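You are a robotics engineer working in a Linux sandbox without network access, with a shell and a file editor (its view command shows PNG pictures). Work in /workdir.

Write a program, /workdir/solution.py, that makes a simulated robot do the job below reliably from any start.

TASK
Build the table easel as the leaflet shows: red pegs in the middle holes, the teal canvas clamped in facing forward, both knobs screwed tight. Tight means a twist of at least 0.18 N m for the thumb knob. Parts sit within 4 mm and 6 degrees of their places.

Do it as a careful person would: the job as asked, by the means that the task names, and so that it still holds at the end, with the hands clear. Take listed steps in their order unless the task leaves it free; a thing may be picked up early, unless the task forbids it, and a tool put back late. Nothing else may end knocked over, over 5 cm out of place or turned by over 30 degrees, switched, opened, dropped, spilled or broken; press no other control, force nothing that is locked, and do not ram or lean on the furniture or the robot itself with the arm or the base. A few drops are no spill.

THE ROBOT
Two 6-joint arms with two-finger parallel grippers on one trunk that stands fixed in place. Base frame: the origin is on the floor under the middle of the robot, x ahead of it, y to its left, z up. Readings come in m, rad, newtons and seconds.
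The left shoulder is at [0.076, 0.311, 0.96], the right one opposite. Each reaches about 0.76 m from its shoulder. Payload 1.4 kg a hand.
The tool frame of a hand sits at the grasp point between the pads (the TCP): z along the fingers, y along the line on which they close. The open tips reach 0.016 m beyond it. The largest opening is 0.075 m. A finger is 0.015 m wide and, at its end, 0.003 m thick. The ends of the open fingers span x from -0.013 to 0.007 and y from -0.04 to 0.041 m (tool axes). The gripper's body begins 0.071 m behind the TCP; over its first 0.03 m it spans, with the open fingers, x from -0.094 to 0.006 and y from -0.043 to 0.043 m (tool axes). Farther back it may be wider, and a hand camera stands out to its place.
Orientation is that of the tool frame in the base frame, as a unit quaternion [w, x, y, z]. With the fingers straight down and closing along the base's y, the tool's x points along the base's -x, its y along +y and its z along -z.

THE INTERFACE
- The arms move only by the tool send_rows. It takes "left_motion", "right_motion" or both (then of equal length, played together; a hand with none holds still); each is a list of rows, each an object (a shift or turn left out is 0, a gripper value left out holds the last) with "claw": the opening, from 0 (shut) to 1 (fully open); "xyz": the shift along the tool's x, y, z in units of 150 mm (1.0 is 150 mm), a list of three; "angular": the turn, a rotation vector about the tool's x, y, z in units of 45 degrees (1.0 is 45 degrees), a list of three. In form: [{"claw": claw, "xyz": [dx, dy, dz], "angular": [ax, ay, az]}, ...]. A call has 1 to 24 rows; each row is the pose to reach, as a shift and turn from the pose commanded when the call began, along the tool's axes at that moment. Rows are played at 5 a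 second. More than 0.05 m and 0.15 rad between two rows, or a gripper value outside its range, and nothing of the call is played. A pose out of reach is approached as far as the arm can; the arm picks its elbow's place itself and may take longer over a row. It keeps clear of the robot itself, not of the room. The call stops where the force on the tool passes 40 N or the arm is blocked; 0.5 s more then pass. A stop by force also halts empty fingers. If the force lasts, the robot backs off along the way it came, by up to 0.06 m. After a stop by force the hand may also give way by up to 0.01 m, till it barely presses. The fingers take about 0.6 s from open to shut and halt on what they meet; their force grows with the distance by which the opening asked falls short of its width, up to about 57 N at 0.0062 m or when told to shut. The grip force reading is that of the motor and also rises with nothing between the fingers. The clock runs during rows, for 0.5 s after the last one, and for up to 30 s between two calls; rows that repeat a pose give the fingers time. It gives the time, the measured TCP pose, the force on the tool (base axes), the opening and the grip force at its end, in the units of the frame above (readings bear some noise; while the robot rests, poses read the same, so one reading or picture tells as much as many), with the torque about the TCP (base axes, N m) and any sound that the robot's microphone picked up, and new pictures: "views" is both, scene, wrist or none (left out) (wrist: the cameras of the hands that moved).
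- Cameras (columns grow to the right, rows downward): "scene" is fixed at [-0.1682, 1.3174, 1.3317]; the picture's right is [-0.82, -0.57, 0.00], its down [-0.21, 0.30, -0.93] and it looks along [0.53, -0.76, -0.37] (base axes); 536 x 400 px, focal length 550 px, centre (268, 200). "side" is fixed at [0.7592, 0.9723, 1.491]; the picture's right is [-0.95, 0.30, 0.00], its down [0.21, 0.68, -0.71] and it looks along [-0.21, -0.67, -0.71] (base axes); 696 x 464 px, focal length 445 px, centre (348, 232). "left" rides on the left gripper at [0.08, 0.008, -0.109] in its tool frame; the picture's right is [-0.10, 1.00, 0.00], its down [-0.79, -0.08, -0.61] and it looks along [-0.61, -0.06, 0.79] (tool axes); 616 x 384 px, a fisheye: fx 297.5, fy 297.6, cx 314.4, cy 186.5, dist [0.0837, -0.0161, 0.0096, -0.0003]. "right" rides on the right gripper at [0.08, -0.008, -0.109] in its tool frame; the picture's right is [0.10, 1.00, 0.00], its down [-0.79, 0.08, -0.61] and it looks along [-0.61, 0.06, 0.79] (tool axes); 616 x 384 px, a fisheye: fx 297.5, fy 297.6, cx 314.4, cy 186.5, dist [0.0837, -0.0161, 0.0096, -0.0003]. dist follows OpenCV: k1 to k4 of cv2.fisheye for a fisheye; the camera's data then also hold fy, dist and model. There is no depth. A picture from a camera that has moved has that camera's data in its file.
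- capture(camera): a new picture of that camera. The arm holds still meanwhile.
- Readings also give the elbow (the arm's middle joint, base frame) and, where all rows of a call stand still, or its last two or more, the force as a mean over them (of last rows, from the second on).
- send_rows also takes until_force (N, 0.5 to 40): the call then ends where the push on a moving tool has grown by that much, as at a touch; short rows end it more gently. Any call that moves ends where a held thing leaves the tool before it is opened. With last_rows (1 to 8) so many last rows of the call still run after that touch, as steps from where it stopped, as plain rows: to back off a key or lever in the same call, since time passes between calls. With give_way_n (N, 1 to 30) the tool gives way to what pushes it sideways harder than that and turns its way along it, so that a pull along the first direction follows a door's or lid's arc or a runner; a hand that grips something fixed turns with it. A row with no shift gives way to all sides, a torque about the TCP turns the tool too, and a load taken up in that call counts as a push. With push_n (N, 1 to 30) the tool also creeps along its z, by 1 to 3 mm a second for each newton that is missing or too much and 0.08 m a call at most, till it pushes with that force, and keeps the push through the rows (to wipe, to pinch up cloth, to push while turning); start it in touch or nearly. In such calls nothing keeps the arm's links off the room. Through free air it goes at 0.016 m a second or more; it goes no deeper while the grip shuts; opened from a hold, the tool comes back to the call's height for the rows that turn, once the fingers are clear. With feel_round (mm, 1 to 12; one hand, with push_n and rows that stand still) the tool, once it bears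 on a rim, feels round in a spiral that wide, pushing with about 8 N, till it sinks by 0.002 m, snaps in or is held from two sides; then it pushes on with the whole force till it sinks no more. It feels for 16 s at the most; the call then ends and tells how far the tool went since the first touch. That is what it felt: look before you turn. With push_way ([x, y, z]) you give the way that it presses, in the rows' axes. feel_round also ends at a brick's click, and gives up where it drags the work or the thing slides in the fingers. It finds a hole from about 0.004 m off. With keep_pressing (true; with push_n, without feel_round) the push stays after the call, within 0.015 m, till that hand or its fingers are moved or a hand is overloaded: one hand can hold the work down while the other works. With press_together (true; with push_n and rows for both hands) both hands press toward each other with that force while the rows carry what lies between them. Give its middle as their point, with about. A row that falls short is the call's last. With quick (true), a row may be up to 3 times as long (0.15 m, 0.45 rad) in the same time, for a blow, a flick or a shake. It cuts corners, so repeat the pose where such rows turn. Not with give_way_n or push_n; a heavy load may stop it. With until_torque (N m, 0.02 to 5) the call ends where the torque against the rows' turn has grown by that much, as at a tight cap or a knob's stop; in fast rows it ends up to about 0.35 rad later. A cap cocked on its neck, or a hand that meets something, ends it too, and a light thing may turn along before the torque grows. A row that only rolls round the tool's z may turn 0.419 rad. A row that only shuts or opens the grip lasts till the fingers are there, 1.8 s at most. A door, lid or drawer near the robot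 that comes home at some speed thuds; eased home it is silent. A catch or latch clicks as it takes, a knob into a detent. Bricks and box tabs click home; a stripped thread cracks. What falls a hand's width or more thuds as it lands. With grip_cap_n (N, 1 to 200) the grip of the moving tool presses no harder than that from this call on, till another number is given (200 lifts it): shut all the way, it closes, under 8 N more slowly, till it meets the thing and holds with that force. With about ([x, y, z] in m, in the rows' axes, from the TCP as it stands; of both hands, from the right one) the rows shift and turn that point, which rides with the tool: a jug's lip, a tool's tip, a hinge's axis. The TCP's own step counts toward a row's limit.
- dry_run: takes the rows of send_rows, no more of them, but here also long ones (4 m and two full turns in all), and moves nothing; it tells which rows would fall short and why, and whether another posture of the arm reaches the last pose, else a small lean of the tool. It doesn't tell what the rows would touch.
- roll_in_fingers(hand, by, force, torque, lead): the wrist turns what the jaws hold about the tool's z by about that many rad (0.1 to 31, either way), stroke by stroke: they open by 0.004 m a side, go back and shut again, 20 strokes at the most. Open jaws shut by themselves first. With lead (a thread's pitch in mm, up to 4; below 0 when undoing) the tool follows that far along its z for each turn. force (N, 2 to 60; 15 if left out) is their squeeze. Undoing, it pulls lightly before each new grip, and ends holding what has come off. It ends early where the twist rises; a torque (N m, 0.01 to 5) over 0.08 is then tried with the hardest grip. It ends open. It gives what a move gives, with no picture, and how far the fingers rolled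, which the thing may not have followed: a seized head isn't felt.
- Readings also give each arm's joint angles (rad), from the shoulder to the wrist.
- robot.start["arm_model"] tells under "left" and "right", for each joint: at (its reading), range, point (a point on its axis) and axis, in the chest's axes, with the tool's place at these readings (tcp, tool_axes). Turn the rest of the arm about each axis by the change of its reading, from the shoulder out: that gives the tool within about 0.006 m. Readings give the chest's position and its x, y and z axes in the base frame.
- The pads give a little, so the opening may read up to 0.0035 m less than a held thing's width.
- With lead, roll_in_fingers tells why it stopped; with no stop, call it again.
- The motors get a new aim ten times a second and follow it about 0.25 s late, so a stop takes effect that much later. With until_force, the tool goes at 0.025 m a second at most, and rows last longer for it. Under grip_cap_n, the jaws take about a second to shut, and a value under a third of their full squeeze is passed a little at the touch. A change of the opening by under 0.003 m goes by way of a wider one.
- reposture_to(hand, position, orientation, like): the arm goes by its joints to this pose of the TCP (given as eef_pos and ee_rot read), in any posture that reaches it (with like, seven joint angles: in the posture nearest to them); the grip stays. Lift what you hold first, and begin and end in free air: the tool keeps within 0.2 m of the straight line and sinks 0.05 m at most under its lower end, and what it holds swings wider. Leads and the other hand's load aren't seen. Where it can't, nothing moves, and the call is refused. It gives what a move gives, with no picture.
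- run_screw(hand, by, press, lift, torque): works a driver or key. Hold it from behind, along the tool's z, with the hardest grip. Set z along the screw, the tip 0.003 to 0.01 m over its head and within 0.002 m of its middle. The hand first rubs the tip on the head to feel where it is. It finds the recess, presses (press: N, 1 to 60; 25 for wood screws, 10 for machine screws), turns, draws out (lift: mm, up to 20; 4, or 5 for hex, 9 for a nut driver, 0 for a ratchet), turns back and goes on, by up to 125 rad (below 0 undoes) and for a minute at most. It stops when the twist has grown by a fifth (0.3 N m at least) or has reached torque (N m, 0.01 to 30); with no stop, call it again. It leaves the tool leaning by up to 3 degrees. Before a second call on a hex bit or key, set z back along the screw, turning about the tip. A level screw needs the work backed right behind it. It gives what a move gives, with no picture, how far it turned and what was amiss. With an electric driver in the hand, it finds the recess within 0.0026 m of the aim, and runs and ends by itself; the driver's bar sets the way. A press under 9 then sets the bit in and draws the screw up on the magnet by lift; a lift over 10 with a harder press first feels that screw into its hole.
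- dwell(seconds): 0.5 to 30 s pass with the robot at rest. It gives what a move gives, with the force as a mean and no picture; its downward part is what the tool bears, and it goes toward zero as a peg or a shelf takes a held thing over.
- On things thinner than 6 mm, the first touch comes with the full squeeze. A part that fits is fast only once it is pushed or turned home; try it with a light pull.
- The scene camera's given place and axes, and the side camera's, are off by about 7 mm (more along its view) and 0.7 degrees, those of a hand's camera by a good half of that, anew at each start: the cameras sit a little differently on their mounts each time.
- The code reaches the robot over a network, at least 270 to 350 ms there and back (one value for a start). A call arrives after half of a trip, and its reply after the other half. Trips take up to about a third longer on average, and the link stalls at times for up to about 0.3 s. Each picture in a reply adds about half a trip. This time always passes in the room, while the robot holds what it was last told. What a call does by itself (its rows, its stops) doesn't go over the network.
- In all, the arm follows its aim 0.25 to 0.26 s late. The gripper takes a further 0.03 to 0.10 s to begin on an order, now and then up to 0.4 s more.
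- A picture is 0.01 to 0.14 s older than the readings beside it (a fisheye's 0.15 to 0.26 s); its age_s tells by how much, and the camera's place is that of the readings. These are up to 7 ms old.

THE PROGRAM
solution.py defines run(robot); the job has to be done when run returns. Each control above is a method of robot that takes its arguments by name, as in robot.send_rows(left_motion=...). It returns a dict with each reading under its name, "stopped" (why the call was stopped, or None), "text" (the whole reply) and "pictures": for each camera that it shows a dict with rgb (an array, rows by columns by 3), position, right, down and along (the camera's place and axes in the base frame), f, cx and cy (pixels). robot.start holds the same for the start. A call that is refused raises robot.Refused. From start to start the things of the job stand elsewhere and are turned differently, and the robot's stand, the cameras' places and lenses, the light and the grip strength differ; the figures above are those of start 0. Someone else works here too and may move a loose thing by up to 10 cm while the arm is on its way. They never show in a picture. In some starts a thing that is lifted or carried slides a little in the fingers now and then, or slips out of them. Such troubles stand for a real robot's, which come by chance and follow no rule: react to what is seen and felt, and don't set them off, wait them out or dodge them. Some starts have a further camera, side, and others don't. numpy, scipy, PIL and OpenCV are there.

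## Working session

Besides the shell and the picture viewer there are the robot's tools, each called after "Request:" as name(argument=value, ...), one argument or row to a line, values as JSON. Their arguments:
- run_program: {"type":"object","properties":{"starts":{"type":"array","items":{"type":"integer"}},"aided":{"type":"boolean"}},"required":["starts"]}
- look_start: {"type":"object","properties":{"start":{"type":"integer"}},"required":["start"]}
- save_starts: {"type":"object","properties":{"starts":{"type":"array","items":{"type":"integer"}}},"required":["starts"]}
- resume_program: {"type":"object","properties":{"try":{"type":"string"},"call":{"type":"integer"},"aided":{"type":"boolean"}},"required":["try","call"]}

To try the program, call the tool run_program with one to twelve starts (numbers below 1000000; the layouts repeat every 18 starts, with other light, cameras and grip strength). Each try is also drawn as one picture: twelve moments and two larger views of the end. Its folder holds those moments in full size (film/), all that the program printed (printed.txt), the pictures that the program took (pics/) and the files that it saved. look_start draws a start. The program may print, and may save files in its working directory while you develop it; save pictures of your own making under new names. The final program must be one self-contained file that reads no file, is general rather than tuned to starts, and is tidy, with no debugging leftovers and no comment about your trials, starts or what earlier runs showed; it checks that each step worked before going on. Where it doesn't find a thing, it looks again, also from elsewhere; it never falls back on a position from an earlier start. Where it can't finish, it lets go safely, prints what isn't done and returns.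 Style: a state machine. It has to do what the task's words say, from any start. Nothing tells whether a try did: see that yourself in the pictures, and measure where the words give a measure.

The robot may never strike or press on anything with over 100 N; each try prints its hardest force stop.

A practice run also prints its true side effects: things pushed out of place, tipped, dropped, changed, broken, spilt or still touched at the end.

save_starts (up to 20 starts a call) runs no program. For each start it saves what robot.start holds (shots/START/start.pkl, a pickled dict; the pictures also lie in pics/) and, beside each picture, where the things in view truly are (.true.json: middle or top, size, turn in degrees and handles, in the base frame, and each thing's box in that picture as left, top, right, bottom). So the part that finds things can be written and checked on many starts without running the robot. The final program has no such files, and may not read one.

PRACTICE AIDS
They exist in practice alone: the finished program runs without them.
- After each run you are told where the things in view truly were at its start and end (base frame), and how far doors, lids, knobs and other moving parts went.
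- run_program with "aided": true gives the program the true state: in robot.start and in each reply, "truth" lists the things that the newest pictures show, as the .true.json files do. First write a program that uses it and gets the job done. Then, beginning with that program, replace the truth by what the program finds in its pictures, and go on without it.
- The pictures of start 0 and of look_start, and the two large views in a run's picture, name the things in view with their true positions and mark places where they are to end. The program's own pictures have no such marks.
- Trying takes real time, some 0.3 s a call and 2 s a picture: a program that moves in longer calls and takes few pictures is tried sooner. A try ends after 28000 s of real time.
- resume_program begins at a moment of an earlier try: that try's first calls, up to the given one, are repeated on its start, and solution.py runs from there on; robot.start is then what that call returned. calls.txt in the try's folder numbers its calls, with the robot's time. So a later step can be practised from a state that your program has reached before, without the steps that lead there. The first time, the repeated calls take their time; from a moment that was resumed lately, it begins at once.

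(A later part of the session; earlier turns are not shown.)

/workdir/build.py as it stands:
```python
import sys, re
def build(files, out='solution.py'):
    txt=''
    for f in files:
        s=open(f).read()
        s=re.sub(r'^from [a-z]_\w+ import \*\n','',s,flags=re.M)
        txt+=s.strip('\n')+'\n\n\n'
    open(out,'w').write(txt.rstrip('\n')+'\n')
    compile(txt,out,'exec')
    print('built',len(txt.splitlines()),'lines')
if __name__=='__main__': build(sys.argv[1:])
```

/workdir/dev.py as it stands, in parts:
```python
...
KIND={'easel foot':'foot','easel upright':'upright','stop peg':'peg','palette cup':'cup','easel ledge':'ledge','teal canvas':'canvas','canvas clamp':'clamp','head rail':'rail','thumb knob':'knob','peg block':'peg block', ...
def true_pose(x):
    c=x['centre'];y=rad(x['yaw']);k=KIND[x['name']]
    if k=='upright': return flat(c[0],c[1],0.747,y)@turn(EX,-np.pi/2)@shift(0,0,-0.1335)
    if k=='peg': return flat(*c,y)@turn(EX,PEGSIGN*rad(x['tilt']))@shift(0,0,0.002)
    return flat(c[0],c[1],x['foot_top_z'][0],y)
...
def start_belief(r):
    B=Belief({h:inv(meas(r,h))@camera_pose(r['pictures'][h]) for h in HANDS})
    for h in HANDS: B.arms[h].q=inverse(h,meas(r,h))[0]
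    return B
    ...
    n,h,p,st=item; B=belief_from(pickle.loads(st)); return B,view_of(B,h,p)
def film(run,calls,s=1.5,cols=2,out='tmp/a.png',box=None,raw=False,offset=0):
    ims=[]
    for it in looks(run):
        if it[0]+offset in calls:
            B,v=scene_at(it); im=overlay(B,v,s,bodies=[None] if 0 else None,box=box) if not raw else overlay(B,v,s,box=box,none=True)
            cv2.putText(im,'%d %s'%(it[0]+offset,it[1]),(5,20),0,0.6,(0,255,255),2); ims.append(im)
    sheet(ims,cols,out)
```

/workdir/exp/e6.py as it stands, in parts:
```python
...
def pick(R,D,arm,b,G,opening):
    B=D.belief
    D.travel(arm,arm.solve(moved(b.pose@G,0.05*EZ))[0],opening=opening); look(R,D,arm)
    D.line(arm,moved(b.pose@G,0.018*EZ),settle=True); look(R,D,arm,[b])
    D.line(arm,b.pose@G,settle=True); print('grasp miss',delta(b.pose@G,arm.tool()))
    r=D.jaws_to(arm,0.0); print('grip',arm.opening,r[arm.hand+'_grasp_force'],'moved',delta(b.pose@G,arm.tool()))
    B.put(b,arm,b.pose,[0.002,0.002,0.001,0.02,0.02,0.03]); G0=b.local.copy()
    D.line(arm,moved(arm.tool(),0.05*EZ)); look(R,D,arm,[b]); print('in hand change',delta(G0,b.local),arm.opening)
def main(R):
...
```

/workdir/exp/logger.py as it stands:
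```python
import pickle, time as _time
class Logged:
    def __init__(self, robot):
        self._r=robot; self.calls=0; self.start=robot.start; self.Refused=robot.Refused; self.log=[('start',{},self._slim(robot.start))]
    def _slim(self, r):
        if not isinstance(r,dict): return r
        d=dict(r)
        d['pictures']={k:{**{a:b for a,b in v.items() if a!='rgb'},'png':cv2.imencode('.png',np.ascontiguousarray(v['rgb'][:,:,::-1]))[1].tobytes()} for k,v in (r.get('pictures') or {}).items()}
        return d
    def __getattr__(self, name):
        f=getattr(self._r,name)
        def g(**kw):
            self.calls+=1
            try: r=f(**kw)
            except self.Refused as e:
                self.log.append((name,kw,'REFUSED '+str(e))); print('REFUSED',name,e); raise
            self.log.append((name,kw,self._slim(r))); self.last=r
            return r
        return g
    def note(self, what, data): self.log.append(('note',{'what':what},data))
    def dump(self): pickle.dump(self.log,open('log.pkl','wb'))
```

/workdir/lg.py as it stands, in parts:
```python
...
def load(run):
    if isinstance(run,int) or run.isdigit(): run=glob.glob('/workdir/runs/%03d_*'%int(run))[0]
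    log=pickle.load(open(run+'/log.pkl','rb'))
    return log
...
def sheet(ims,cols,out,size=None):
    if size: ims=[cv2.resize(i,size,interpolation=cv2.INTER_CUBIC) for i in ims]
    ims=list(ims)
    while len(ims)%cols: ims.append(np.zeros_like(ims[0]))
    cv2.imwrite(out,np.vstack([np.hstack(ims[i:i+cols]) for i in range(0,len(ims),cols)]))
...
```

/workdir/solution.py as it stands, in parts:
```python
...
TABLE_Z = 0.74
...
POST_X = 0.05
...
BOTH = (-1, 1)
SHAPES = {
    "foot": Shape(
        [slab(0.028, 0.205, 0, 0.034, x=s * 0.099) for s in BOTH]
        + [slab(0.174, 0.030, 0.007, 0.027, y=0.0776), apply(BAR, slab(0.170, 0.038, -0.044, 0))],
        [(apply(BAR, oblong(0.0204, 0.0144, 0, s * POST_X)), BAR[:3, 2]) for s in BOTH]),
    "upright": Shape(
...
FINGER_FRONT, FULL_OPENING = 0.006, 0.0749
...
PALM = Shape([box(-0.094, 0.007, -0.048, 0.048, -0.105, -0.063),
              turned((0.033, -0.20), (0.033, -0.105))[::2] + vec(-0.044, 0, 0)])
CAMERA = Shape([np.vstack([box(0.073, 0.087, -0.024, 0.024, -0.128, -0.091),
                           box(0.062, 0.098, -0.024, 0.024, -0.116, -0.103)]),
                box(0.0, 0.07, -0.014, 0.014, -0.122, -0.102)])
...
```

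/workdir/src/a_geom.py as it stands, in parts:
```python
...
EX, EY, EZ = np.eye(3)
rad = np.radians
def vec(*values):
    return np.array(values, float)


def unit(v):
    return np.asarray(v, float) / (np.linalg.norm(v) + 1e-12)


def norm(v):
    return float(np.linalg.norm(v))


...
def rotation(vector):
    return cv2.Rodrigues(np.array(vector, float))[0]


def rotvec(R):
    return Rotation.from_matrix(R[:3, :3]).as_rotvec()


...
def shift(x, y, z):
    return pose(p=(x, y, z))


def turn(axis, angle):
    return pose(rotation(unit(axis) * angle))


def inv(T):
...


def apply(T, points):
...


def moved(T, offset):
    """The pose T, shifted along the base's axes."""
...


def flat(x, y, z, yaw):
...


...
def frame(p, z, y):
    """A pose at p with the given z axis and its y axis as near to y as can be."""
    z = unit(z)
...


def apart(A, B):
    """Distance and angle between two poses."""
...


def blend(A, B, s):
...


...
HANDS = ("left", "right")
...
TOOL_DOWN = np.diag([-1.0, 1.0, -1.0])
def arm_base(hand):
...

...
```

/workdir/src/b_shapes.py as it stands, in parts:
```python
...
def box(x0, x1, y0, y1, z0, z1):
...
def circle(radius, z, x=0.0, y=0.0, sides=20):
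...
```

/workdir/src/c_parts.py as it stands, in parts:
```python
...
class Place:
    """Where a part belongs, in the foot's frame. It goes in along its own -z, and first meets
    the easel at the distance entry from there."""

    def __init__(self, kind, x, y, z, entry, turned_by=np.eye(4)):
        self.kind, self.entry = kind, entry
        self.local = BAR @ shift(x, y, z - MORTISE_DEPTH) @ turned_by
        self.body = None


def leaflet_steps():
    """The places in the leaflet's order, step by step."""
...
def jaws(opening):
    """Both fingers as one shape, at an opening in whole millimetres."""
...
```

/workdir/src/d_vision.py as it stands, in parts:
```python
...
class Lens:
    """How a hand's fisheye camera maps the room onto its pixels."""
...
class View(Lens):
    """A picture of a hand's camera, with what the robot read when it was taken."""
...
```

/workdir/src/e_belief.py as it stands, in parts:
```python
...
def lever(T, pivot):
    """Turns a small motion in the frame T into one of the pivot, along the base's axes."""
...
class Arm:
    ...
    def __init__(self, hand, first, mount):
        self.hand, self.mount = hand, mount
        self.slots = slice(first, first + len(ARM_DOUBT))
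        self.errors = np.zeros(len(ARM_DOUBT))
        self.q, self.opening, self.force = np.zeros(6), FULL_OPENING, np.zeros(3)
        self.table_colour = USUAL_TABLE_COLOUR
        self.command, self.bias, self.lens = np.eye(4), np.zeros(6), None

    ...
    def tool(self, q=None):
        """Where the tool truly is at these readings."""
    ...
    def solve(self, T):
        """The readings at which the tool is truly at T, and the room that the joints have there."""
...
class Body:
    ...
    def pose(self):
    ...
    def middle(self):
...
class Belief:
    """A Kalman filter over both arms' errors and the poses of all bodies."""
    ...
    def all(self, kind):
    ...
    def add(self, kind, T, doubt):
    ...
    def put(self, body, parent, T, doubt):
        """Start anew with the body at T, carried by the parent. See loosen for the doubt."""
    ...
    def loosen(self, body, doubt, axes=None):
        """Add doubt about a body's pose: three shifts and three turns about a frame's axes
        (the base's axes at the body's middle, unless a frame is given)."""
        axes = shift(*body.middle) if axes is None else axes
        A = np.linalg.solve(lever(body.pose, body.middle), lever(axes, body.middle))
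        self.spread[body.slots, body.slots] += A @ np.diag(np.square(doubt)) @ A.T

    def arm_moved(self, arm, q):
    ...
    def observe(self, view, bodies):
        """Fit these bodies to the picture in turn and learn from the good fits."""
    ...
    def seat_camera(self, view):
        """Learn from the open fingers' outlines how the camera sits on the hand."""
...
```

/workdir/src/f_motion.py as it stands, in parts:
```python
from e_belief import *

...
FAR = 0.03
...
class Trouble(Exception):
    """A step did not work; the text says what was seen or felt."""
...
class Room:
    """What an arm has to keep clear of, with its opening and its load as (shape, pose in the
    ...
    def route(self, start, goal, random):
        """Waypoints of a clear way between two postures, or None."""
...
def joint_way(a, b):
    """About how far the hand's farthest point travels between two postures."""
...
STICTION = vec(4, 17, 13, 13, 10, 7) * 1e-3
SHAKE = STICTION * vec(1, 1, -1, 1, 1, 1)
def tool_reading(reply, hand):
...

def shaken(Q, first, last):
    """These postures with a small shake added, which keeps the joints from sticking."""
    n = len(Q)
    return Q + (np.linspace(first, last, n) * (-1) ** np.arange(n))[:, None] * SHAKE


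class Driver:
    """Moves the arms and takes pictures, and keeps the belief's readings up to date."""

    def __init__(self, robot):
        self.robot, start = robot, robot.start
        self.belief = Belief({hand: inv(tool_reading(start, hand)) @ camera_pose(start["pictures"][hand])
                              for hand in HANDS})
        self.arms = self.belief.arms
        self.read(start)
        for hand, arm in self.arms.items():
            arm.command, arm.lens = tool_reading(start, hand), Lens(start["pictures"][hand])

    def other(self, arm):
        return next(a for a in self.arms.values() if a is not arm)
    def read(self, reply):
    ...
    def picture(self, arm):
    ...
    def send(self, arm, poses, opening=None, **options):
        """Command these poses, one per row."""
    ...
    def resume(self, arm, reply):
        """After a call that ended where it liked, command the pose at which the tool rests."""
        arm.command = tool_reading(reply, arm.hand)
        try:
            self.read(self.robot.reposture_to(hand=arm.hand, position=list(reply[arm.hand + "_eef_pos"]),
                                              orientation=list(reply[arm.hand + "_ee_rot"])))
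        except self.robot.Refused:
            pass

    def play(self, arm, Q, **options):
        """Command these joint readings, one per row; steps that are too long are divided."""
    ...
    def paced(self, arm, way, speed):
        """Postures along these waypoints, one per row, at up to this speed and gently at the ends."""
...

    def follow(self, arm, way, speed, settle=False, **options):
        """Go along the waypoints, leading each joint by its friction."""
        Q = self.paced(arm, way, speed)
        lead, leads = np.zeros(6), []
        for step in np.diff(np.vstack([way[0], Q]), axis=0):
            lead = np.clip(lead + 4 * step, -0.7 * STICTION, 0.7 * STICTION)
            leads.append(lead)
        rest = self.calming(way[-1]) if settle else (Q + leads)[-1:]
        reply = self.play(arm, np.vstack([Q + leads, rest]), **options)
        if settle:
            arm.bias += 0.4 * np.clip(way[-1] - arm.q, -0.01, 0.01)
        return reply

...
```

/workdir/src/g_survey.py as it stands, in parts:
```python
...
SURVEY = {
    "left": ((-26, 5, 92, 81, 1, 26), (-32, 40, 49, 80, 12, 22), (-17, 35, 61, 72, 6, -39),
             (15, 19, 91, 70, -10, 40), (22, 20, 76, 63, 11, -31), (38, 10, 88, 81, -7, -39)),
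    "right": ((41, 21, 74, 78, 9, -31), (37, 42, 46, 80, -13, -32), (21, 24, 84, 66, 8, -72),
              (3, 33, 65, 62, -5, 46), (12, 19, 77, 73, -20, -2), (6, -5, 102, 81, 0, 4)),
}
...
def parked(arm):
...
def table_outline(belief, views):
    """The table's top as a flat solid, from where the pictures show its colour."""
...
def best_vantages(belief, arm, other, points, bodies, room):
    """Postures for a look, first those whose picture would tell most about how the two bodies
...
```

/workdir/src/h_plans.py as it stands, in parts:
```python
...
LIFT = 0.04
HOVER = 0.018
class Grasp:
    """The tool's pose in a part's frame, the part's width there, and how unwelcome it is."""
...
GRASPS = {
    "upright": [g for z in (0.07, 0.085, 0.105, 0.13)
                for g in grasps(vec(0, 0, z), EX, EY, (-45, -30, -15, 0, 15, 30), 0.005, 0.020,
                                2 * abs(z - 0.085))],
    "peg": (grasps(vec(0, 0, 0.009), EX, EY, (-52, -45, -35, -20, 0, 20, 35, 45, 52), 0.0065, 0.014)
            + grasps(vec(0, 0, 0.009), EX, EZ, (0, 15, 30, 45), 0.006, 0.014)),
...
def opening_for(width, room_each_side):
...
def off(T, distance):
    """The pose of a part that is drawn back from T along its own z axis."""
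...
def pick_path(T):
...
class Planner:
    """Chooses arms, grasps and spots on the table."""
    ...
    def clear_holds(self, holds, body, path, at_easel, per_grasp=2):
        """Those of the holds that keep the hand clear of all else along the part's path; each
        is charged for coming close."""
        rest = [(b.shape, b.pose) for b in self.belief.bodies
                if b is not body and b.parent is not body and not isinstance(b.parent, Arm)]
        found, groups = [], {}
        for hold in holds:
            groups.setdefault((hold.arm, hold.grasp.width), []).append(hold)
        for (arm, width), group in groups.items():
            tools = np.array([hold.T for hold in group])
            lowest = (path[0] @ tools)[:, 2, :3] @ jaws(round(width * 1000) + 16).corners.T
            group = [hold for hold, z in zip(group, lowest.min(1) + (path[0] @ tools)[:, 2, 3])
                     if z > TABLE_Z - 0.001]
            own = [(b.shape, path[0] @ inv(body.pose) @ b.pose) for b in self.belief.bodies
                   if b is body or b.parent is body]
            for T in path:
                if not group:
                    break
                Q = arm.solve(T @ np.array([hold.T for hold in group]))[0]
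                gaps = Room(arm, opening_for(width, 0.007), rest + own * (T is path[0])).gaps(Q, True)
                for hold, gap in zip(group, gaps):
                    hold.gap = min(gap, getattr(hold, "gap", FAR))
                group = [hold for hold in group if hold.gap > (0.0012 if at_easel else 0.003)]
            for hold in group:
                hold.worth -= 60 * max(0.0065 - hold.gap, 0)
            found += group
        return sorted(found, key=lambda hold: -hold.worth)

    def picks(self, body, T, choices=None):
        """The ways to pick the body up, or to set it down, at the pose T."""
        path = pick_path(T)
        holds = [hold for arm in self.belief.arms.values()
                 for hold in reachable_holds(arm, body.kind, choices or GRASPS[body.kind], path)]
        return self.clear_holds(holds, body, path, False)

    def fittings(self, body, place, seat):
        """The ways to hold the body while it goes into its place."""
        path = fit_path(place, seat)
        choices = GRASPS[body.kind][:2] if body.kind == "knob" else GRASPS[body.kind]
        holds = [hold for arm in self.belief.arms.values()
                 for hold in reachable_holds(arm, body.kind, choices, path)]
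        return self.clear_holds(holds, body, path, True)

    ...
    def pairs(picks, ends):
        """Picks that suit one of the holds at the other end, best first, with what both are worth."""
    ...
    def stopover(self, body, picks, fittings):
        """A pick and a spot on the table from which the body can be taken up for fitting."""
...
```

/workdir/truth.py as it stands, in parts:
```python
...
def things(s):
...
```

```bash
cd /workdir; export OMP_NUM_THREADS=1 OPENBLAS_NUM_THREADS=1
cat > t10.py <<'E'
from dev import *
from h_plans import *
log=load(8); B=start_belief(log[0][2]); L=B.arms['left']
pl=leaflet_steps()[6]
print('knob spare (deg) rows r, cols angle of back direction from the direction to the arm')
betas=range(0,101,10); print('     ',np.array(betas,float))
for r in np.arange(0.26,0.56,0.03):
    row=[]
    for b in betas:
        F=flat(0.06+r,0.3,0.74,rad(90-b)); sp=[]
        for p in pl:
            tools=SPINS['knob']@GRASPS['knob'][0].T
            path=np.array([off(F@p.local,d) for d in (0,0.019)])
            sp.append(L.solve(path[:,None]@tools)[1].min(0).max())
        row.append(np.degrees(min(sp)))
    print('%.2f '%r,np.array(row))
print('canvas: least skew (deg) for a pick with spare>0.05')
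for s in range(18):
    c=[x for x in things(s) if x['name']=='teal canvas'][0]; T=true_pose(c); out=[]
    f=[x for x in things(s) if x['name']=='easel foot'][0]
    for h,a in B.arms.items():
        best=None
        for skew in range(0,61,5):
            G=np.array([frame(vec(x,0,z),vec(np.sin(t)*np.cos(k),np.sin(k),-np.cos(t)*np.cos(k)),sg*EY) for x in (-0.066,0.066) for z in (0.07,0.092) for t in rad(np.arange(0,91,15))*-np.sign(x) for k in (rad(skew),) for sg in BOTH])
            sp=np.minimum(a.solve(T@G)[1],a.solve(moved(T,0.04*EZ)@G)[1])
            if sp.max()>0.05: best=skew; break
        out.append(best)
    print(s,c['centre'][:2],c['yaw'],out,'foot',f['centre'][:2],f['yaw'])
E
python3 t10.py
```

```text
knob spare (deg) rows r, cols angle of back direction from the direction to the arm
      [   0.0   10.0   20.0   30.0   40.0   50.0   60.0   70.0   80.0   90.0  100.0]
0.26  [   6.1    5.9    5.3    4.3    2.9    1.1   -0.7   -2.7   -4.5   -6.5   -8.5]
0.29  [   7.6    7.3    6.6    5.4    3.8    2.0   -0.0   -2.3   -5.1   -7.5  -10.0]
0.32  [   9.0    8.5    7.6    5.9    4.1    2.0   -0.5   -3.2   -6.8   -9.7  -12.7]
0.35  [   9.8    9.1    8.0    6.0    3.6    1.0   -1.9   -5.2   -9.8  -13.6  -17.5]
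0.38  [   9.8    9.0    6.8    4.9    2.2   -0.9   -4.5   -8.6  -13.3  -18.7  -26.1]
0.41  [   9.1    8.1    5.2    2.8   -0.5   -4.4   -9.3  -15.6  -24.9  -26.1  -27.9]
0.44  [   7.4    6.2    3.6   -0.9   -4.5  -11.4  -17.5  -23.2  -24.4  -26.3  -28.1]
0.47  [   4.5    2.9    0.1   -4.1  -10.7  -19.4  -21.0  -22.5  -27.9  -33.1  -37.9]
0.50  [  -0.5   -2.4   -8.4  -16.5  -17.5  -18.8  -24.8  -31.0  -37.2  -43.2  -48.9]
0.53  [  -6.5  -14.3  -14.9  -18.4  -23.5  -28.8  -36.2  -42.0  -48.3  -55.3  -61.9]
0.56  [ -13.4  -16.0  -20.8  -26.1  -32.3  -39.2  -46.5  -54.0  -61.6  -69.0  -76.0]
canvas: least skew (deg) for a pick with spare>0.05
0 [0.665, -0.018] -90.0 [5, 5] foot [0.528, 0.221] -94.0
1 [0.653, -0.084] -85.0 [0, 15] foot [0.544, 0.16] 94.0
2 [0.664, -0.068] -89.0 [5, 10] foot [0.575, 0.154] -88.0
3 [0.674, 0.067] -99.0 [20, 0] foot [0.511, 0.277] -89.0
4 [0.637, 0.159] -91.0 [15, 10] foot [0.361, 0.294] -89.0
5 [0.664, -0.067] -112.0 [40, 0] foot [0.511, 0.158] -88.0
6 [0.565, 0.032] -90.0 [0, 0] foot [0.475, 0.273] -80.0
7 [0.767, 0.116] -102.0 [55, None] foot [0.551, 0.231] -88.0
8 [0.565, 0.082] -90.0 [0, 0] foot [0.422, 0.328] -110.0
9 [0.636, -0.075] -96.0 [10, 0] foot [0.531, 0.166] -81.0
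10 [0.615, 0.082] -90.0 [5, 0] foot [0.529, 0.32] -100.0
11 [0.622, 0.014] -90.0 [0, 0] foot [0.522, 0.256] -174.0
12 [0.737, -0.062] -102.0 [55, 10] foot [0.534, 0.143] -98.0
13 [0.615, -0.118] -90.0 [0, 10] foot [0.505, 0.132] -75.0
14 [0.756, 0.113] -103.0 [55, 40] foot [0.538, 0.236] -178.0
15 [0.712, 0.084] -113.0 [40, 0] foot [0.511, 0.217] -5.0
16 [0.571, 0.044] -89.0 [0, 0] foot [0.499, 0.296] 94.0
17 [0.567, -0.032] -92.0 [0, 0] foot [0.502, 0.199] -86.0
```

```bash
cd /workdir; export OMP_NUM_THREADS=1 OPENBLAS_NUM_THREADS=1
cat > t11.py <<'E'
from dev import *
from h_plans import *
import pickle
log=load(8); ims=[]
def px(p): return (int((0.8-p[1])*330),int((0.95-p[0])*330))
for s in range(18):
    B=start_belief(log[0][2])
    for x in things(s): B.add(KIND[x['name']],true_pose(x),[0.003,0.003,2e-4,1e-3,1e-3,0.02])
    P=Planner(B); im=np.full((230,420,3),255,np.uint8); bad=[]
    hulls={b:np.array([px(p) for p in apply(b.pose,b.shape.corners)]) for b in B.bodies}
    cv2.putText(im,'L%d'%s,(5,20),0,0.6,(0,0,0),2)
    for h in HANDS:
        for r,c in ((0.49,(200,255,200)),(0.69,(255,200,200))): cv2.circle(im,px(arm_base(h)),int(r*330),c,1)
    for step in leaflet_steps():
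        kind=step[0].kind
        for b in sorted(B.all(kind),key=lambda b:b.middle[0]):
            K=P.picks(b,b.pose); ok=len(K)>0
            cv2.fillConvexPoly(im,cv2.convexHull(hulls[b]),(0,150,0) if ok else (0,0,255))
            if not ok: bad.append('%s r%.3f'%(kind,min(norm((b.middle-arm_base(h))[:2]) for h in HANDS))); cv2.putText(im,kind,px(b.middle+vec(0.02,0,0)),0,0.4,(0,0,255))
            B.bodies.remove(b)
    for b in B.bodies: cv2.polylines(im,[cv2.convexHull(hulls[b])],True,(0,0,0))
    cv2.rectangle(im,(0,0),(419,229),(128,128,128)); ims.append(im); print(s,len(hulls),bad)
sheet(ims,4,'tmp/a.png')
E
python3 t11.py
```

```text
0 15 ['peg r0.726', 'canvas r0.667', 'knob r0.717']
1 15 ['canvas r0.631']
2 12 ['canvas r0.647']
3 13 ['canvas r0.657']
4 14 ['canvas r0.594']
5 15 []
6 15 ['knob r0.661']
7 13 ['peg r0.665', 'canvas r0.731']
8 15 ['peg r0.613']
9 13 ['knob r0.719']
10 14 []
11 15 ['peg r0.620', 'rail r0.704']
12 14 ['canvas r0.718']
13 15 ['peg r0.678', 'canvas r0.584', 'clamp r0.696']
14 14 ['canvas r0.721']
15 14 ['peg r0.613', 'canvas r0.687']
16 14 ['knob r0.717']
17 15 ['cup r0.692']
```

View /workdir/tmp/a.png

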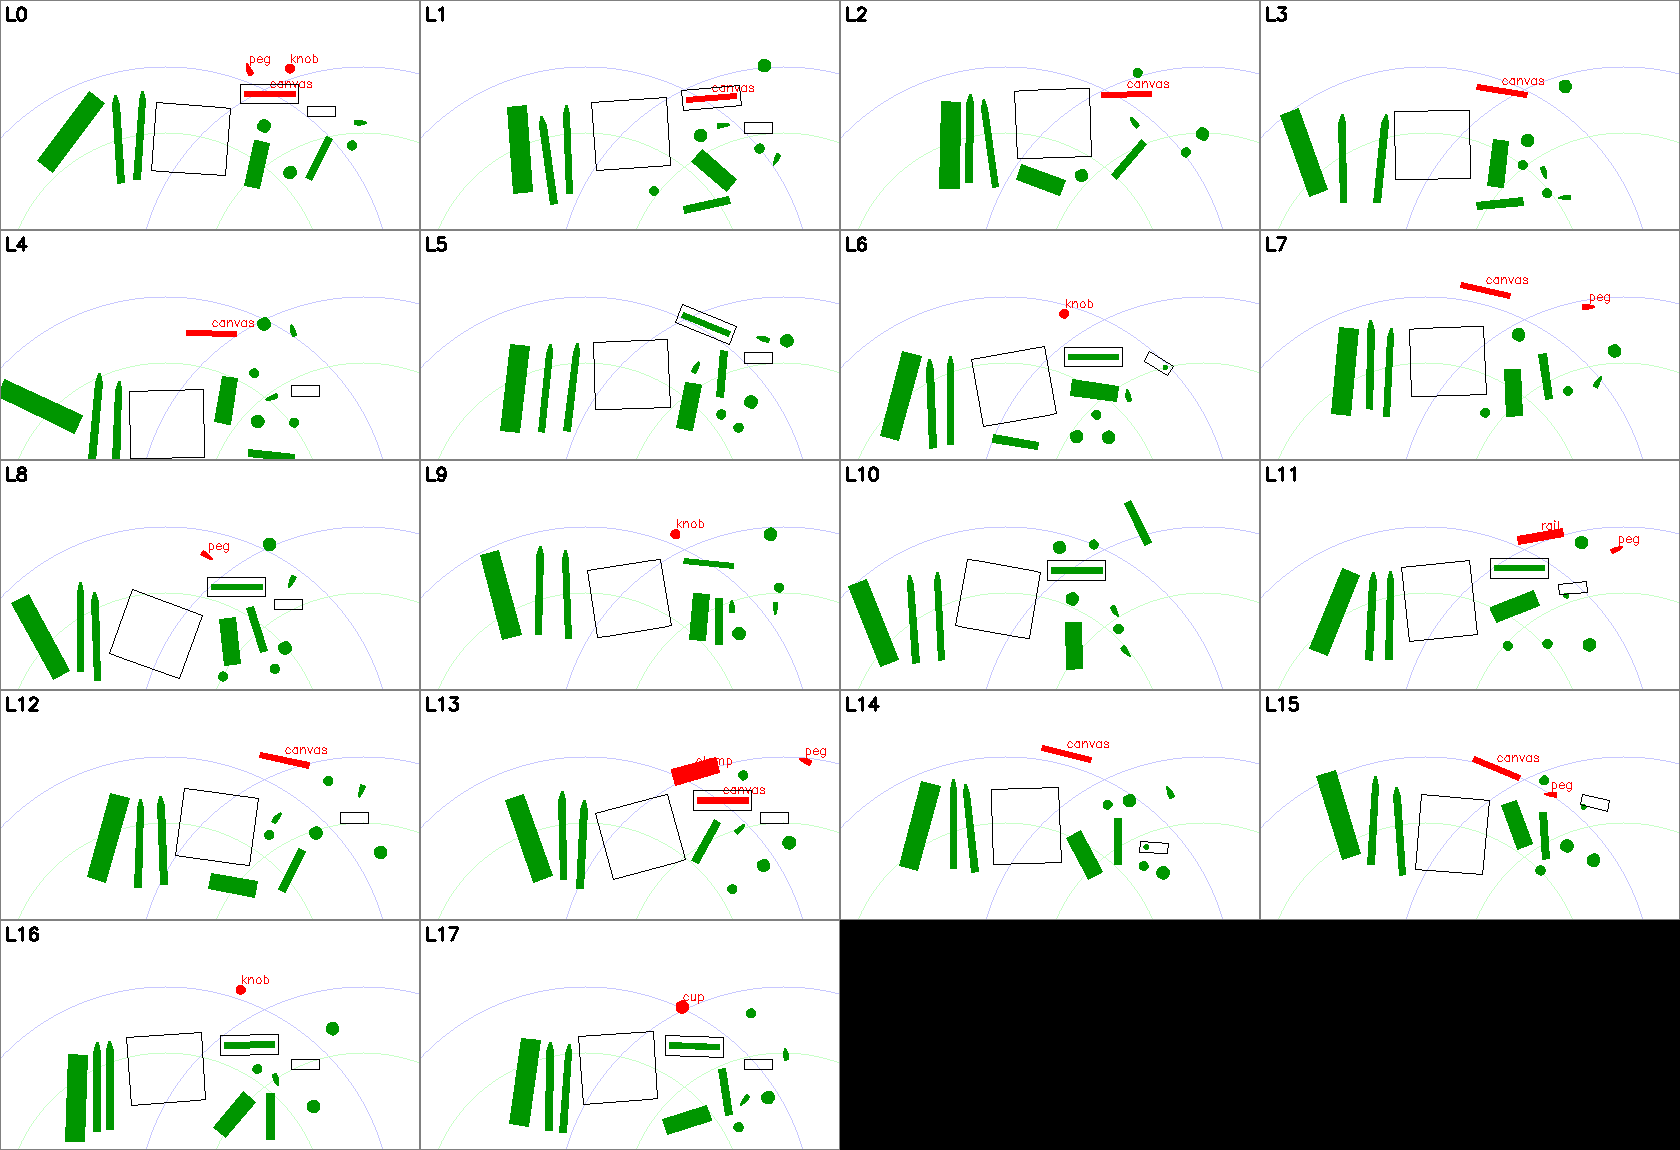

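```bash
cd /workdir; export OMP_NUM_THREADS=1 OPENBLAS_NUM_THREADS=1
python3 - <<'E'
s=open('src/f_motion.py').read()
a=s.index("    def follow(self"); 
s=s[:a]+'''    def follow(self, arm, way, speed, **options):
        """Go along the waypoints, leading each joint by its friction."""
        Q = self.paced(arm, way, speed)
        lead, leads = np.zeros(6), []
        for step in np.diff(np.vstack([way[0], Q]), axis=0):
            lead = np.clip(lead + 4 * step, -0.7 * STICTION, 0.7 * STICTION)
            leads.append(lead)
        arm.aim = way[-1]
        return self.play(arm, np.vstack([Q + leads, Q[-1] + lead]), **options)

    def travel(self, arm, goal, speed=0.2, opening=None, mates=()):
        """Go to a posture along a clear way."""
        widest = None if opening is None else max(opening, arm.opening)
        way = self.room(arm, mates, opening=widest).route(arm.q, goal, self.belief.random)
        if way is None:
            raise Trouble(f"no clear way for the {arm.hand} arm")
        arm.bias = arm.bias * (self.belief.held(arm) is not None) * 0.5
        self.follow(arm, way, speed, opening=opening)

    def straight(self, arm, start, goal, count=None):
        """Postures that take the tool along a straight line."""
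        count = count or 2 + int(apart(start, goal)[0] / 0.01)
        return arm.solve(np.array([blend(start, goal, s) for s in np.linspace(0, 1, count)]))[0]

    def line(self, arm, goal, speed=0.06, **options):
        return self.follow(arm, self.straight(arm, arm.tool(), goal), speed, **options)

    def glide(self, arm, goal, step=0.0015, free=True, **options):
        """Go straight to the goal in small, lightly shaken steps, so that friction leaves little
        of a miss. In free air, what it does leave is made up for from then on."""
        start = arm.tool(arm.aim)
        distance, angle = apart(start, goal)
        Q = self.straight(arm, start, goal, 2 + int(max(distance / step, angle / 0.02)))[1:]
        arm.aim = Q[-1]
        strength = np.r_[np.full(len(Q), 1.2), np.linspace(1.3, 0.6, 6), 0]
        reply = self.play(arm, shaken(np.vstack([Q, np.tile(Q[-1], (7, 1))]), strength), **options)
        if free:
            arm.bias = arm.bias + 0.55 * np.clip(arm.aim - arm.q, -0.015, 0.015)
        return reply

    def relax(self, arm):
        """Stop pressing on whatever the tool touches."""
        arm.aim = arm.q
        self.play(arm, [arm.q, arm.q])

    def jaws_to(self, arm, opening, **options):
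        return self.send(arm, [arm.command] * 2, opening, **options)
'''
a=s.index("def shaken"); b=s.index("class Driver")
s=s[:a]+'''def shaken(Q, strength):
    """These postures with a small shake added, which keeps the joints from sticking."""
    return Q + (strength * (-1) ** np.arange(len(Q)))[:, None] * SHAKE


'''+s[b:]
s=s.replace('''Lens(start["pictures"][hand])
''','''Lens(start["pictures"][hand])
            arm.aim = arm.q
''')
s=s.replace('''        arm.command = tool_reading(reply, arm.hand)
        try:''','''        arm.command, arm.aim = tool_reading(reply, arm.hand), arm.q
        try:''')
open('src/f_motion.py','w').write(s)
s=open('src/e_belief.py').read()
s=s.replace("self.command, self.bias, self.lens = np.eye(4), np.zeros(6), None","self.command, self.aim, self.bias, self.lens = np.eye(4), self.q, np.zeros(6), None")
s=s.replace('''        axes = shift(*body.middle) if axes is None else axes
        A = np.linalg.solve(lever(body.pose, body.middle), lever(axes, body.middle))
''','''        axes = shift(*body.middle) if axes is None else axes
        A = np.linalg.solve(lever(body.pose, body.middle), lever(axes, body.middle))
        A[5] *= body.kind not in ROUND
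''')
open('src/e_belief.py','w').write(s)
s=open('src/h_plans.py').read()
s=s.replace('''    def picks(self, body, T, choices=None):
        """The ways to pick the body up, or to set it down, at the pose T."""
        path = pick_path(T)
        holds = [hold for arm in self.belief.arms.values()
''','''    def picks(self, body, T, choices=None, arms=None):
        """The ways to pick the body up, or to set it down, at the pose T."""
        path = pick_path(T)
        holds = [hold for arm in arms or self.belief.arms.values()
''')
s=s.replace('''    def fittings(self, body, place, seat):''','''    def fittings(self, body, place, seat, choices=None, arms=None):''')
s=s.replace('''        choices = GRASPS[body.kind][:2] if body.kind == "knob" else GRASPS[body.kind]
        holds = [hold for arm in self.belief.arms.values()''','''        choices = choices or GRASPS[body.kind][:2 if body.kind == "knob" else None]
        holds = [hold for arm in arms or self.belief.arms.values()''')
s=s.replace('''group = [hold for hold in group if hold.gap > (0.0012 if at_easel else 0.003)]''','''group = [hold for hold in group if hold.gap > (0.0008 if at_easel else 0.003)]''')
open('src/h_plans.py','w').write(s)
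E
cat > src/i_hands.py <<'E'
from h_plans import *

# ---------------------------------------------------------------- handling parts

ON_TABLE = vec(0.002, 0.002, 2e-4, 1e-3, 1e-3, 0.02)
IN_HAND = vec(0.0015, 0.0005, 0.0015, 0.012, 0.03, 0.012)
BUMPED = vec(0.001, 0.001, 0, 0, 0, 0.008)


def laid_flat(body, T):
    """The pose nearest to T in which the body lies on the table."""
    lying = LYING[body.kind]
    options = [T @ spin @ inv(lying) for spin in SPINS[body.kind]]
    best = max(options, key=lambda option: option[2, 2])
    level = turn(EZ, np.arctan2(best[1, 0] - best[0, 1], best[0, 0] + best[1, 1])) @ lying
    offset = apply(T, body.shape.middle) - apply(level, body.shape.middle)
    return moved(level, vec(offset[0], offset[1], TABLE_Z))


class Hands(Driver):
    """Looks at parts, picks them up, sets them down and fits them."""

    def look(self, arm):
        view = self.picture(arm)
        belief = self.belief
        fits = belief.observe(view, sorted(belief.bodies, key=lambda b: (b.kind != "foot", -b.shape.radius)))
        self.seen(arm, view, fits)
        return fits

    def seen(self, arm, view, fits):
        pass

    def park(self, arm):
        if joint_way(arm.q, parked(arm)) > 0.03:
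            self.travel(arm, parked(arm))

    def go(self, arm, T, **options):
        """Travel to a pose of the tool; the other arm makes way if it has to."""
        q = arm.solve(T)[0]
        alone = Room(arm, FULL_OPENING, [], other=self.other(arm))
        if alone.gaps(np.linspace(arm.q, q, 12), True).min() < FAR:
            self.park(self.other(arm))
        self.travel(arm, q, **options)

    def withdraw(self, arm):
        """Take the empty hand straight away from the things between and beside its fingers."""
        T, room, best = arm.tool(), self.room(arm), None
        x, z = T[:3, 0], T[:3, 2]
        for way in (EZ, EZ - z, -z, x - z, -x - z, x, -x, 0.4 * x - z, -0.4 * x - z):
            for length in (0.03, 0.05):
                goal = moved(T, unit(way) * length)
                Q, spare = arm.solve(np.array([blend(T, goal, s) for s in np.linspace(0, 1, 8)]))
                gaps = room.gaps(Q, True)
                worth = (min(room.gaps(Q[-1])[0], 0.02) + 3 * min(gaps.min() - min(gaps[0], 0.004), 0)
                         + 0.1 * min(spare.min() - 0.03, 0) - 0.05 * length)
                if best is None or worth > best[0]:
                    best = worth, goal
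        self.line(arm, best[1], 0.05)

    def widest_opening(self, hold, T):
        """How far the jaws may open for a grasp with the tool at T."""
        q = hold.arm.solve(T)[0]
        options = [opening_for(hold.grasp.width, side) for side in (0.013, 0.010, 0.007)]
        gaps = [min(self.room(hold.arm, opening=o).gaps(q, True)[0], 0.008) for o in options]
        return options[np.argmax(gaps)]

    def grip(self, body, hold):
        """Take hold of a body where it is."""
        arm, belief = hold.arm, self.belief
        belief.loosen(body, ON_TABLE * vec(1, 1, 0, 0, 0, 1))
        self.go(arm, moved(body.pose @ hold.T, LIFT * EZ), opening=self.widest_opening(hold, body.pose @ hold.T))
        self.look(arm)
        self.glide(arm, moved(body.pose @ hold.T, 0.014 * EZ), 0.004)
        self.look(arm)
        for _ in range(3):
            self.glide(arm, body.pose @ hold.T, 0.003)
            miss = apart(arm.tool(), body.pose @ hold.T)[0]
            if miss < 0.0018:
                break
        self.jaws_to(arm, 0.0)
        print("  grip miss", delta(body.pose @ hold.T, arm.tool()), "opening", arm.opening)
        if not -0.004 < arm.opening - hold.grasp.width < 0.002:
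            raise Trouble(f"the jaws shut to {arm.opening * 1000:.0f} mm on the {body.kind}")
        slid = (inv(body.pose @ hold.T) @ arm.tool())[:3, 3] * vec(1, 0, 1)
        belief.put(body, arm, arm.tool() @ inv(hold.grasp.T @ shift(*slid)), np.zeros(6))
        belief.loosen(body, IN_HAND, arm.tool())

    def pick(self, body, hold):
        self.grip(body, hold)
        before = body.local
        self.line(hold.arm, moved(hold.arm.tool(), LIFT * EZ))
        self.look(hold.arm)
        print("  in hand change", delta(before, body.local))

    def as_held(self, body):
        """The grasp in which the body now truly sits."""
        return [Grasp(inv(body.local), body.parent.opening + 0.001, 0.0)]

    def let_go(self, body, parent, T, doubt):
        arm = body.parent
        self.relax(arm)
        self.jaws_to(arm, opening_for(arm.opening, 0.007))
        self.belief.put(body, parent, T, doubt)
        self.withdraw(arm)

    def set_down(self, body, spot):
        arm = body.parent
        holds = self.planner.picks(body, spot, self.as_held(body), [arm])
        if not holds:
            raise Trouble(f"the {body.kind} cannot be set down as it is held")
        T = spot @ holds[0].T
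        self.go(arm, moved(T, 0.03 * EZ), speed=0.15)
        self.look(arm)
        self.glide(arm, moved(T, 0.008 * EZ), 0.004)
        self.glide(arm, moved(T, -0.003 * EZ), 0.002, free=False)
        self.let_go(body, None, laid_flat(body, body.pose), ON_TABLE)
        self.look(arm)

    def watch(self, arm, points, bodies, lines):
        """Bring the arm's camera to a good look at two bodies, clear of the other arm's way."""
        other = self.other(arm)
        room = self.room(arm)
        room.obstacles += [(shape, T) for T in lines for shape in (jaws(40), PALM, CAMERA)]
        held = self.belief.held(other)
        room.obstacles += [(held.shape, T @ held.local) for T in lines]
        for q in best_vantages(self.belief, arm, other, points, bodies, room)[:4]:
            try:
                self.travel(arm, q, opening=FULL_OPENING)
                return True
            except Trouble:
                pass
        return False
E
cat > exp/dev.py <<'E'
import pickle, time as _time, os, traceback
KIND={'easel foot':'foot','easel upright':'upright','stop peg':'peg','palette cup':'cup','easel ledge':'ledge','teal canvas':'canvas','canvas clamp':'clamp','head rail':'rail','thumb knob':'knob','peg block':'peg block','canvas block':'canvas block','easel leaflet':'leaflet'}
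def true_pose(x):
    c=x['centre'];y=rad(x['yaw']);k=KIND[x['name']]
    if k=='upright': return flat(c[0],c[1],0.747,y)@turn(EX,-np.pi/2)@shift(0,0,-0.1335)@turn(EZ,np.pi)
    if k=='peg': return flat(*c,y)@turn(EX,rad(x['tilt']))@shift(0,0,0.002)
    return flat(c[0],c[1],x['foot_top_z'][0],y)
def down(h,p,tilt,roll=0.0,yaw=0.0):
    d=np.array(p)-arm_base(h); a=np.arctan2(d[1],d[0])+rad(yaw)
    return pose(rotation(EZ*a)@rotation(-EY*rad(tilt))@TOOL_DOWN@rotation(EZ*rad(roll)),p)
def run(robot):
    R=Logged(robot)
    np.set_printoptions(precision=1,suppress=True,linewidth=200,formatter={'float':lambda x:'%6.1f'%x})
    try: main(R)
    except Exception: print(traceback.format_exc())
    finally: R.dump()
#STATE
import io
class _P(pickle.Pickler):
    def persistent_id(self,o):
        if isinstance(o,Shape): return ('shape',[k for k,v in SHAPES.items() if v is o][0])
        if isinstance(o,View): return ('none',0)
        if type(o).__name__=='Logged': return ('robot',0)
        if isinstance(o,type) and o.__name__ in globals() and globals()[o.__name__] is o: return ('class',o.__name__)
class _U(pickle.Unpickler):
    robot=None
    def persistent_load(self,p): return {'shape':lambda:SHAPES[p[1]],'robot':lambda:self.robot,'class':lambda:globals()[p[1]],'none':lambda:None}[p[0]]()
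def freeze(o): f=io.BytesIO(); _P(f).dump(o); return f.getvalue()
def thaw(b,R=None): u=_U(io.BytesIO(b)); u.robot=R; return u.load()
def save_state(R,D,name):
    open('ck_%s.pkl'%name,'wb').write(freeze((R.calls,D))); print('CK',name,'call',R.calls)
def load_state(R,path):
    R.calls,D=thaw(open('/workdir/runs/'+path+'.pkl','rb').read(),R); return D
def show(F): return ' '.join('%s %.2f/%d'%(b.kind[:3],f.quality,f.lines) for b,f in F.items() if f.lines>4)
def delta(A,B_):
    E=inv(A)@B_; return np.r_[E[:3,3]*1e3,np.degrees(rotvec(E))]
def tr(r,name): return [(x['centre'],x['yaw'],x['tilt']) for x in r.get('truth',[]) if KIND[x['name']]==name]
def _seen(self,arm,view,fits):
    print('  look',arm.hand[0],self.robot.calls,show(fits)); self.robot.note('state',(self.robot.calls,freeze(self.belief)))
Hands.seen=_seen
E
python3 - <<'E'
s=open('/workdir/dev.py').read()
a=s.index("exec(open('/workdir/exp/dev.py')")
s=s[:a].replace("from e_belief import *","import glob,os\nfor _f in sorted(glob.glob('/workdir/src/*.py')): exec('from %s import *'%os.path.basename(_f)[:-3])")+'''exec(open('/workdir/exp/dev.py').read())
def looks(run):
    """(call index, hand, picture, belief after the look)"""
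    out=[]; last=None
    for name,kw,r in load(run):
        if name=='capture': last=(kw['camera'],r['pictures'][kw['camera']])
        if name=='note' and kw['what']=='state' and last: out.append((r[0],*last,r[1])); last=None
    return out
def scene_at(item):
    n,h,p,st=item; B=thaw(st); return B,view_of(B,h,p)
def film(run,calls,s=1.25,cols=2,out='tmp/a.png',box=None,raw=False):
    ims=[]
    for it in looks(run):
        if it[0] in calls:
            B,v=scene_at(it); bx=box[it[0]] if isinstance(box,dict) else box
            im=np.ascontiguousarray(overlay(B,v,s,box=bx,none=raw))
            cv2.putText(im,'%d %s'%(it[0],it[1]),(5,20),0,0.6,(0,255,255),2); ims.append(im)
    sheet(ims,cols,out)
'''
open('/workdir/dev.py','w').write(s)
E
cat > exp/base.py <<'E'
def calibrate(R):
    D=Hands(R); B=D.belief; D.planner=Planner(B); L,Rr=D.arms['left'],D.arms['right']
    for x in R.start['truth']:
        if KIND[x['name']]!='leaflet': B.add(KIND[x['name']],true_pose(x),[0.001,0.001,2e-4,1e-3,1e-3,0.01])
    B.add('leaflet',flat(0.8,0.492,0.74,rad(-88)),[0.01,0.01,2e-3,0.05,1e-3,0.02])
    V=[View(h,R.start['pictures'][h],a.mount,a.table_colour) for h,a in D.arms.items()]
    for v in V: B.seat_camera(v)
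    for a in (Rr,L):
        D.park(D.other(a))
        for q in SURVEY[a.hand]:
            D.travel(a,rad(q)); V.append(D.picture(a))
    qs={h:a.q for h,a in D.arms.items()}
    order=sorted(B.bodies,key=lambda b:-b.shape.radius if b.kind!='foot' else -1)
    for v in V:
        o=D.other(D.arms[v.hand]); o.q=parked(o); print(show(B.observe(v,order)))
    B.table=table_outline(B,V)
    for h,a in D.arms.items(): B.arm_moved(a,qs[h])
    D.steps=leaflet_steps()
    return D
def seat_of(D,pl): return D.belief.all('foot')[0].pose@pl.local
def fetch(D,b,pl):
    P=D.planner
    for _ in range(3):
        F=P.fittings(b,pl,seat_of(D,pl)); K=P.picks(b,b.pose); pr=P.pairs(K,F); print('fetch',b.kind,len(F),len(K),pr and (pr[0][0],pr[0][1].arm.hand,GRASPS[b.kind].index(pr[0][1].grasp)))
        if pr and pr[0][0]>0.8: break
        s=P.stopover(b,K,F)
        if pr and (not s or s[0]<pr[0][0]+0.2): break
        print(' stop',s[0],s[2][:3,3]*1e3); D.pick(b,s[1][1]); D.set_down(b,s[2])
    D.pick(b,pr[0][1])
def approach(D,b,pl,gap=0.004,watch=True):
    B=D.belief; arm=b.parent; foot=B.all('foot')[0]; o=D.other(arm)
    H=D.planner.fittings(b,pl,seat_of(D,pl),D.as_held(b),[arm]); spin=H[0].spin
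    S=lambda d:off(seat_of(D,pl)@spin,d); T=lambda d:S(d)@inv(b.local)
    D.go(arm,T(pl.entry+HOVER),speed=0.12); B.loosen(b,IN_HAND*0.5,arm.tool()); D.look(arm)
    pts=[apply(S(pl.entry),vec(x,0,-0.02*(b.kind=='peg'))) for x in ((-POST_X,POST_X) if b.kind in('ledge','clamp','rail') else (0,))]
    D.watching=watch and D.watch(o,pts,[b,foot if b.kind=='upright' else min(B.all('upright'),key=lambda u:norm(u.middle-pts[0]))],[T(d) for d in (0,pl.entry/2,pl.entry)])
    if D.watching: D.look(o)
    for k in range(4):
        D.glide(arm,T(pl.entry+gap)); print('pred',delta(S(pl.entry),b.pose))
        if k in(0,1):
            D.look(arm)
            if D.watching: D.look(o)
            print('seen',delta(S(pl.entry),b.pose))
        if k and norm(delta(S(0),b.pose)[:2])<0.6: break
    return S,T
def push(D,b,S,T,depths,step=0.0015,looks=True):
    B=D.belief; arm=b.parent; foot=B.all('foot')[0]
    for d in depths:
        r=D.glide(arm,T(d),step,free=False); print('pushed %.0f'%(d*1e3),delta(S(0),b.pose),arm.force,[l for l in r['text'].split('\n') if 'ound' in l])
        if looks:
            B.loosen(foot,BUMPED); B.loosen(b,IN_HAND*0.5,arm.tool()); D.look(arm)
            if D.watching: D.look(D.other(arm))
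            print('seen',delta(S(0),b.pose))
def done(D,b,pl,S):
    B=D.belief; arm=b.parent; foot=B.all('foot')[0]
    D.let_go(b,foot,S(0),[0.001]*3+[0.006]*3); b.built_in=True; pl.body=b; B.loosen(foot,BUMPED); D.look(arm)
    if D.watching: D.look(D.other(arm))
    print('released',delta(S(0),b.pose),tr(D.robot.last,b.kind),tr(D.robot.last,'foot'))
def move_easel(D,goal,lift):
    B=D.belief; P=D.planner; foot=B.all('foot')[0]
    pr=P.pairs(P.picks(foot,foot.pose),P.picks(foot,goal)); print('easel',len(pr),pr and (pr[0][0],pr[0][1].arm.hand,GRASPS['foot'].index(pr[0][1].grasp)))
    h=pr[0][1]; arm=h.arm; D.park(D.other(arm)); D.grip(foot,h); start=foot.pose; G=inv(foot.local)
    if lift: D.line(arm,moved(arm.tool(),lift*EZ),0.04); B.loosen(foot,IN_HAND,arm.tool()); l0=foot.local; D.look(arm); print('lifted',delta(l0,foot.local),delta(start,foot.pose))
    way=arm.solve(np.array([moved(blend(start,goal,s),lift*EZ)@G for s in np.linspace(0,1,20)]))[0]; D.follow(arm,way,0.08)
    if lift: D.line(arm,goal@G,0.03)
    D.let_go(foot,None,laid_flat(foot,foot.pose),ON_TABLE*vec(3,3,1,1,1,4)); D.look(arm); print('easel at',delta(goal,foot.pose))
E
cat > exp/e8.py <<'E'
def main(R):
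    D=calibrate(R); B=D.belief; save_state(R,D,'cal')
    for k,pl in enumerate(D.steps[0]):
        b=min([u for u in B.all('upright') if not u.built_in],key=lambda u:u.middle[1])
        pl=D.steps[0][1-k]
        fetch(D,b,pl); S,T=approach(D,b,pl); push(D,b,S,T,[pl.entry-0.008,-0.004]); push(D,b,S,T,[-0.018],0.003); done(D,b,pl,S); save_state(R,D,'u%d'%k)
    move_easel(D,flat(0.47,0.23,0.74,rad(-25)),0.02); save_state(R,D,'moved')
E
python3 build.py src/*.py exp/logger.py exp/dev.py exp/base.py exp/e8.py; python3 -c "
import dev
b=dev.freeze(dev.Belief({h:dev.np.eye(4) for h in dev.HANDS})); print(len(b),dev.thaw(b))"
```

```text
built 1679 lines
297557 <e_belief.Belief object at 0x7f1eaadd0690>
```

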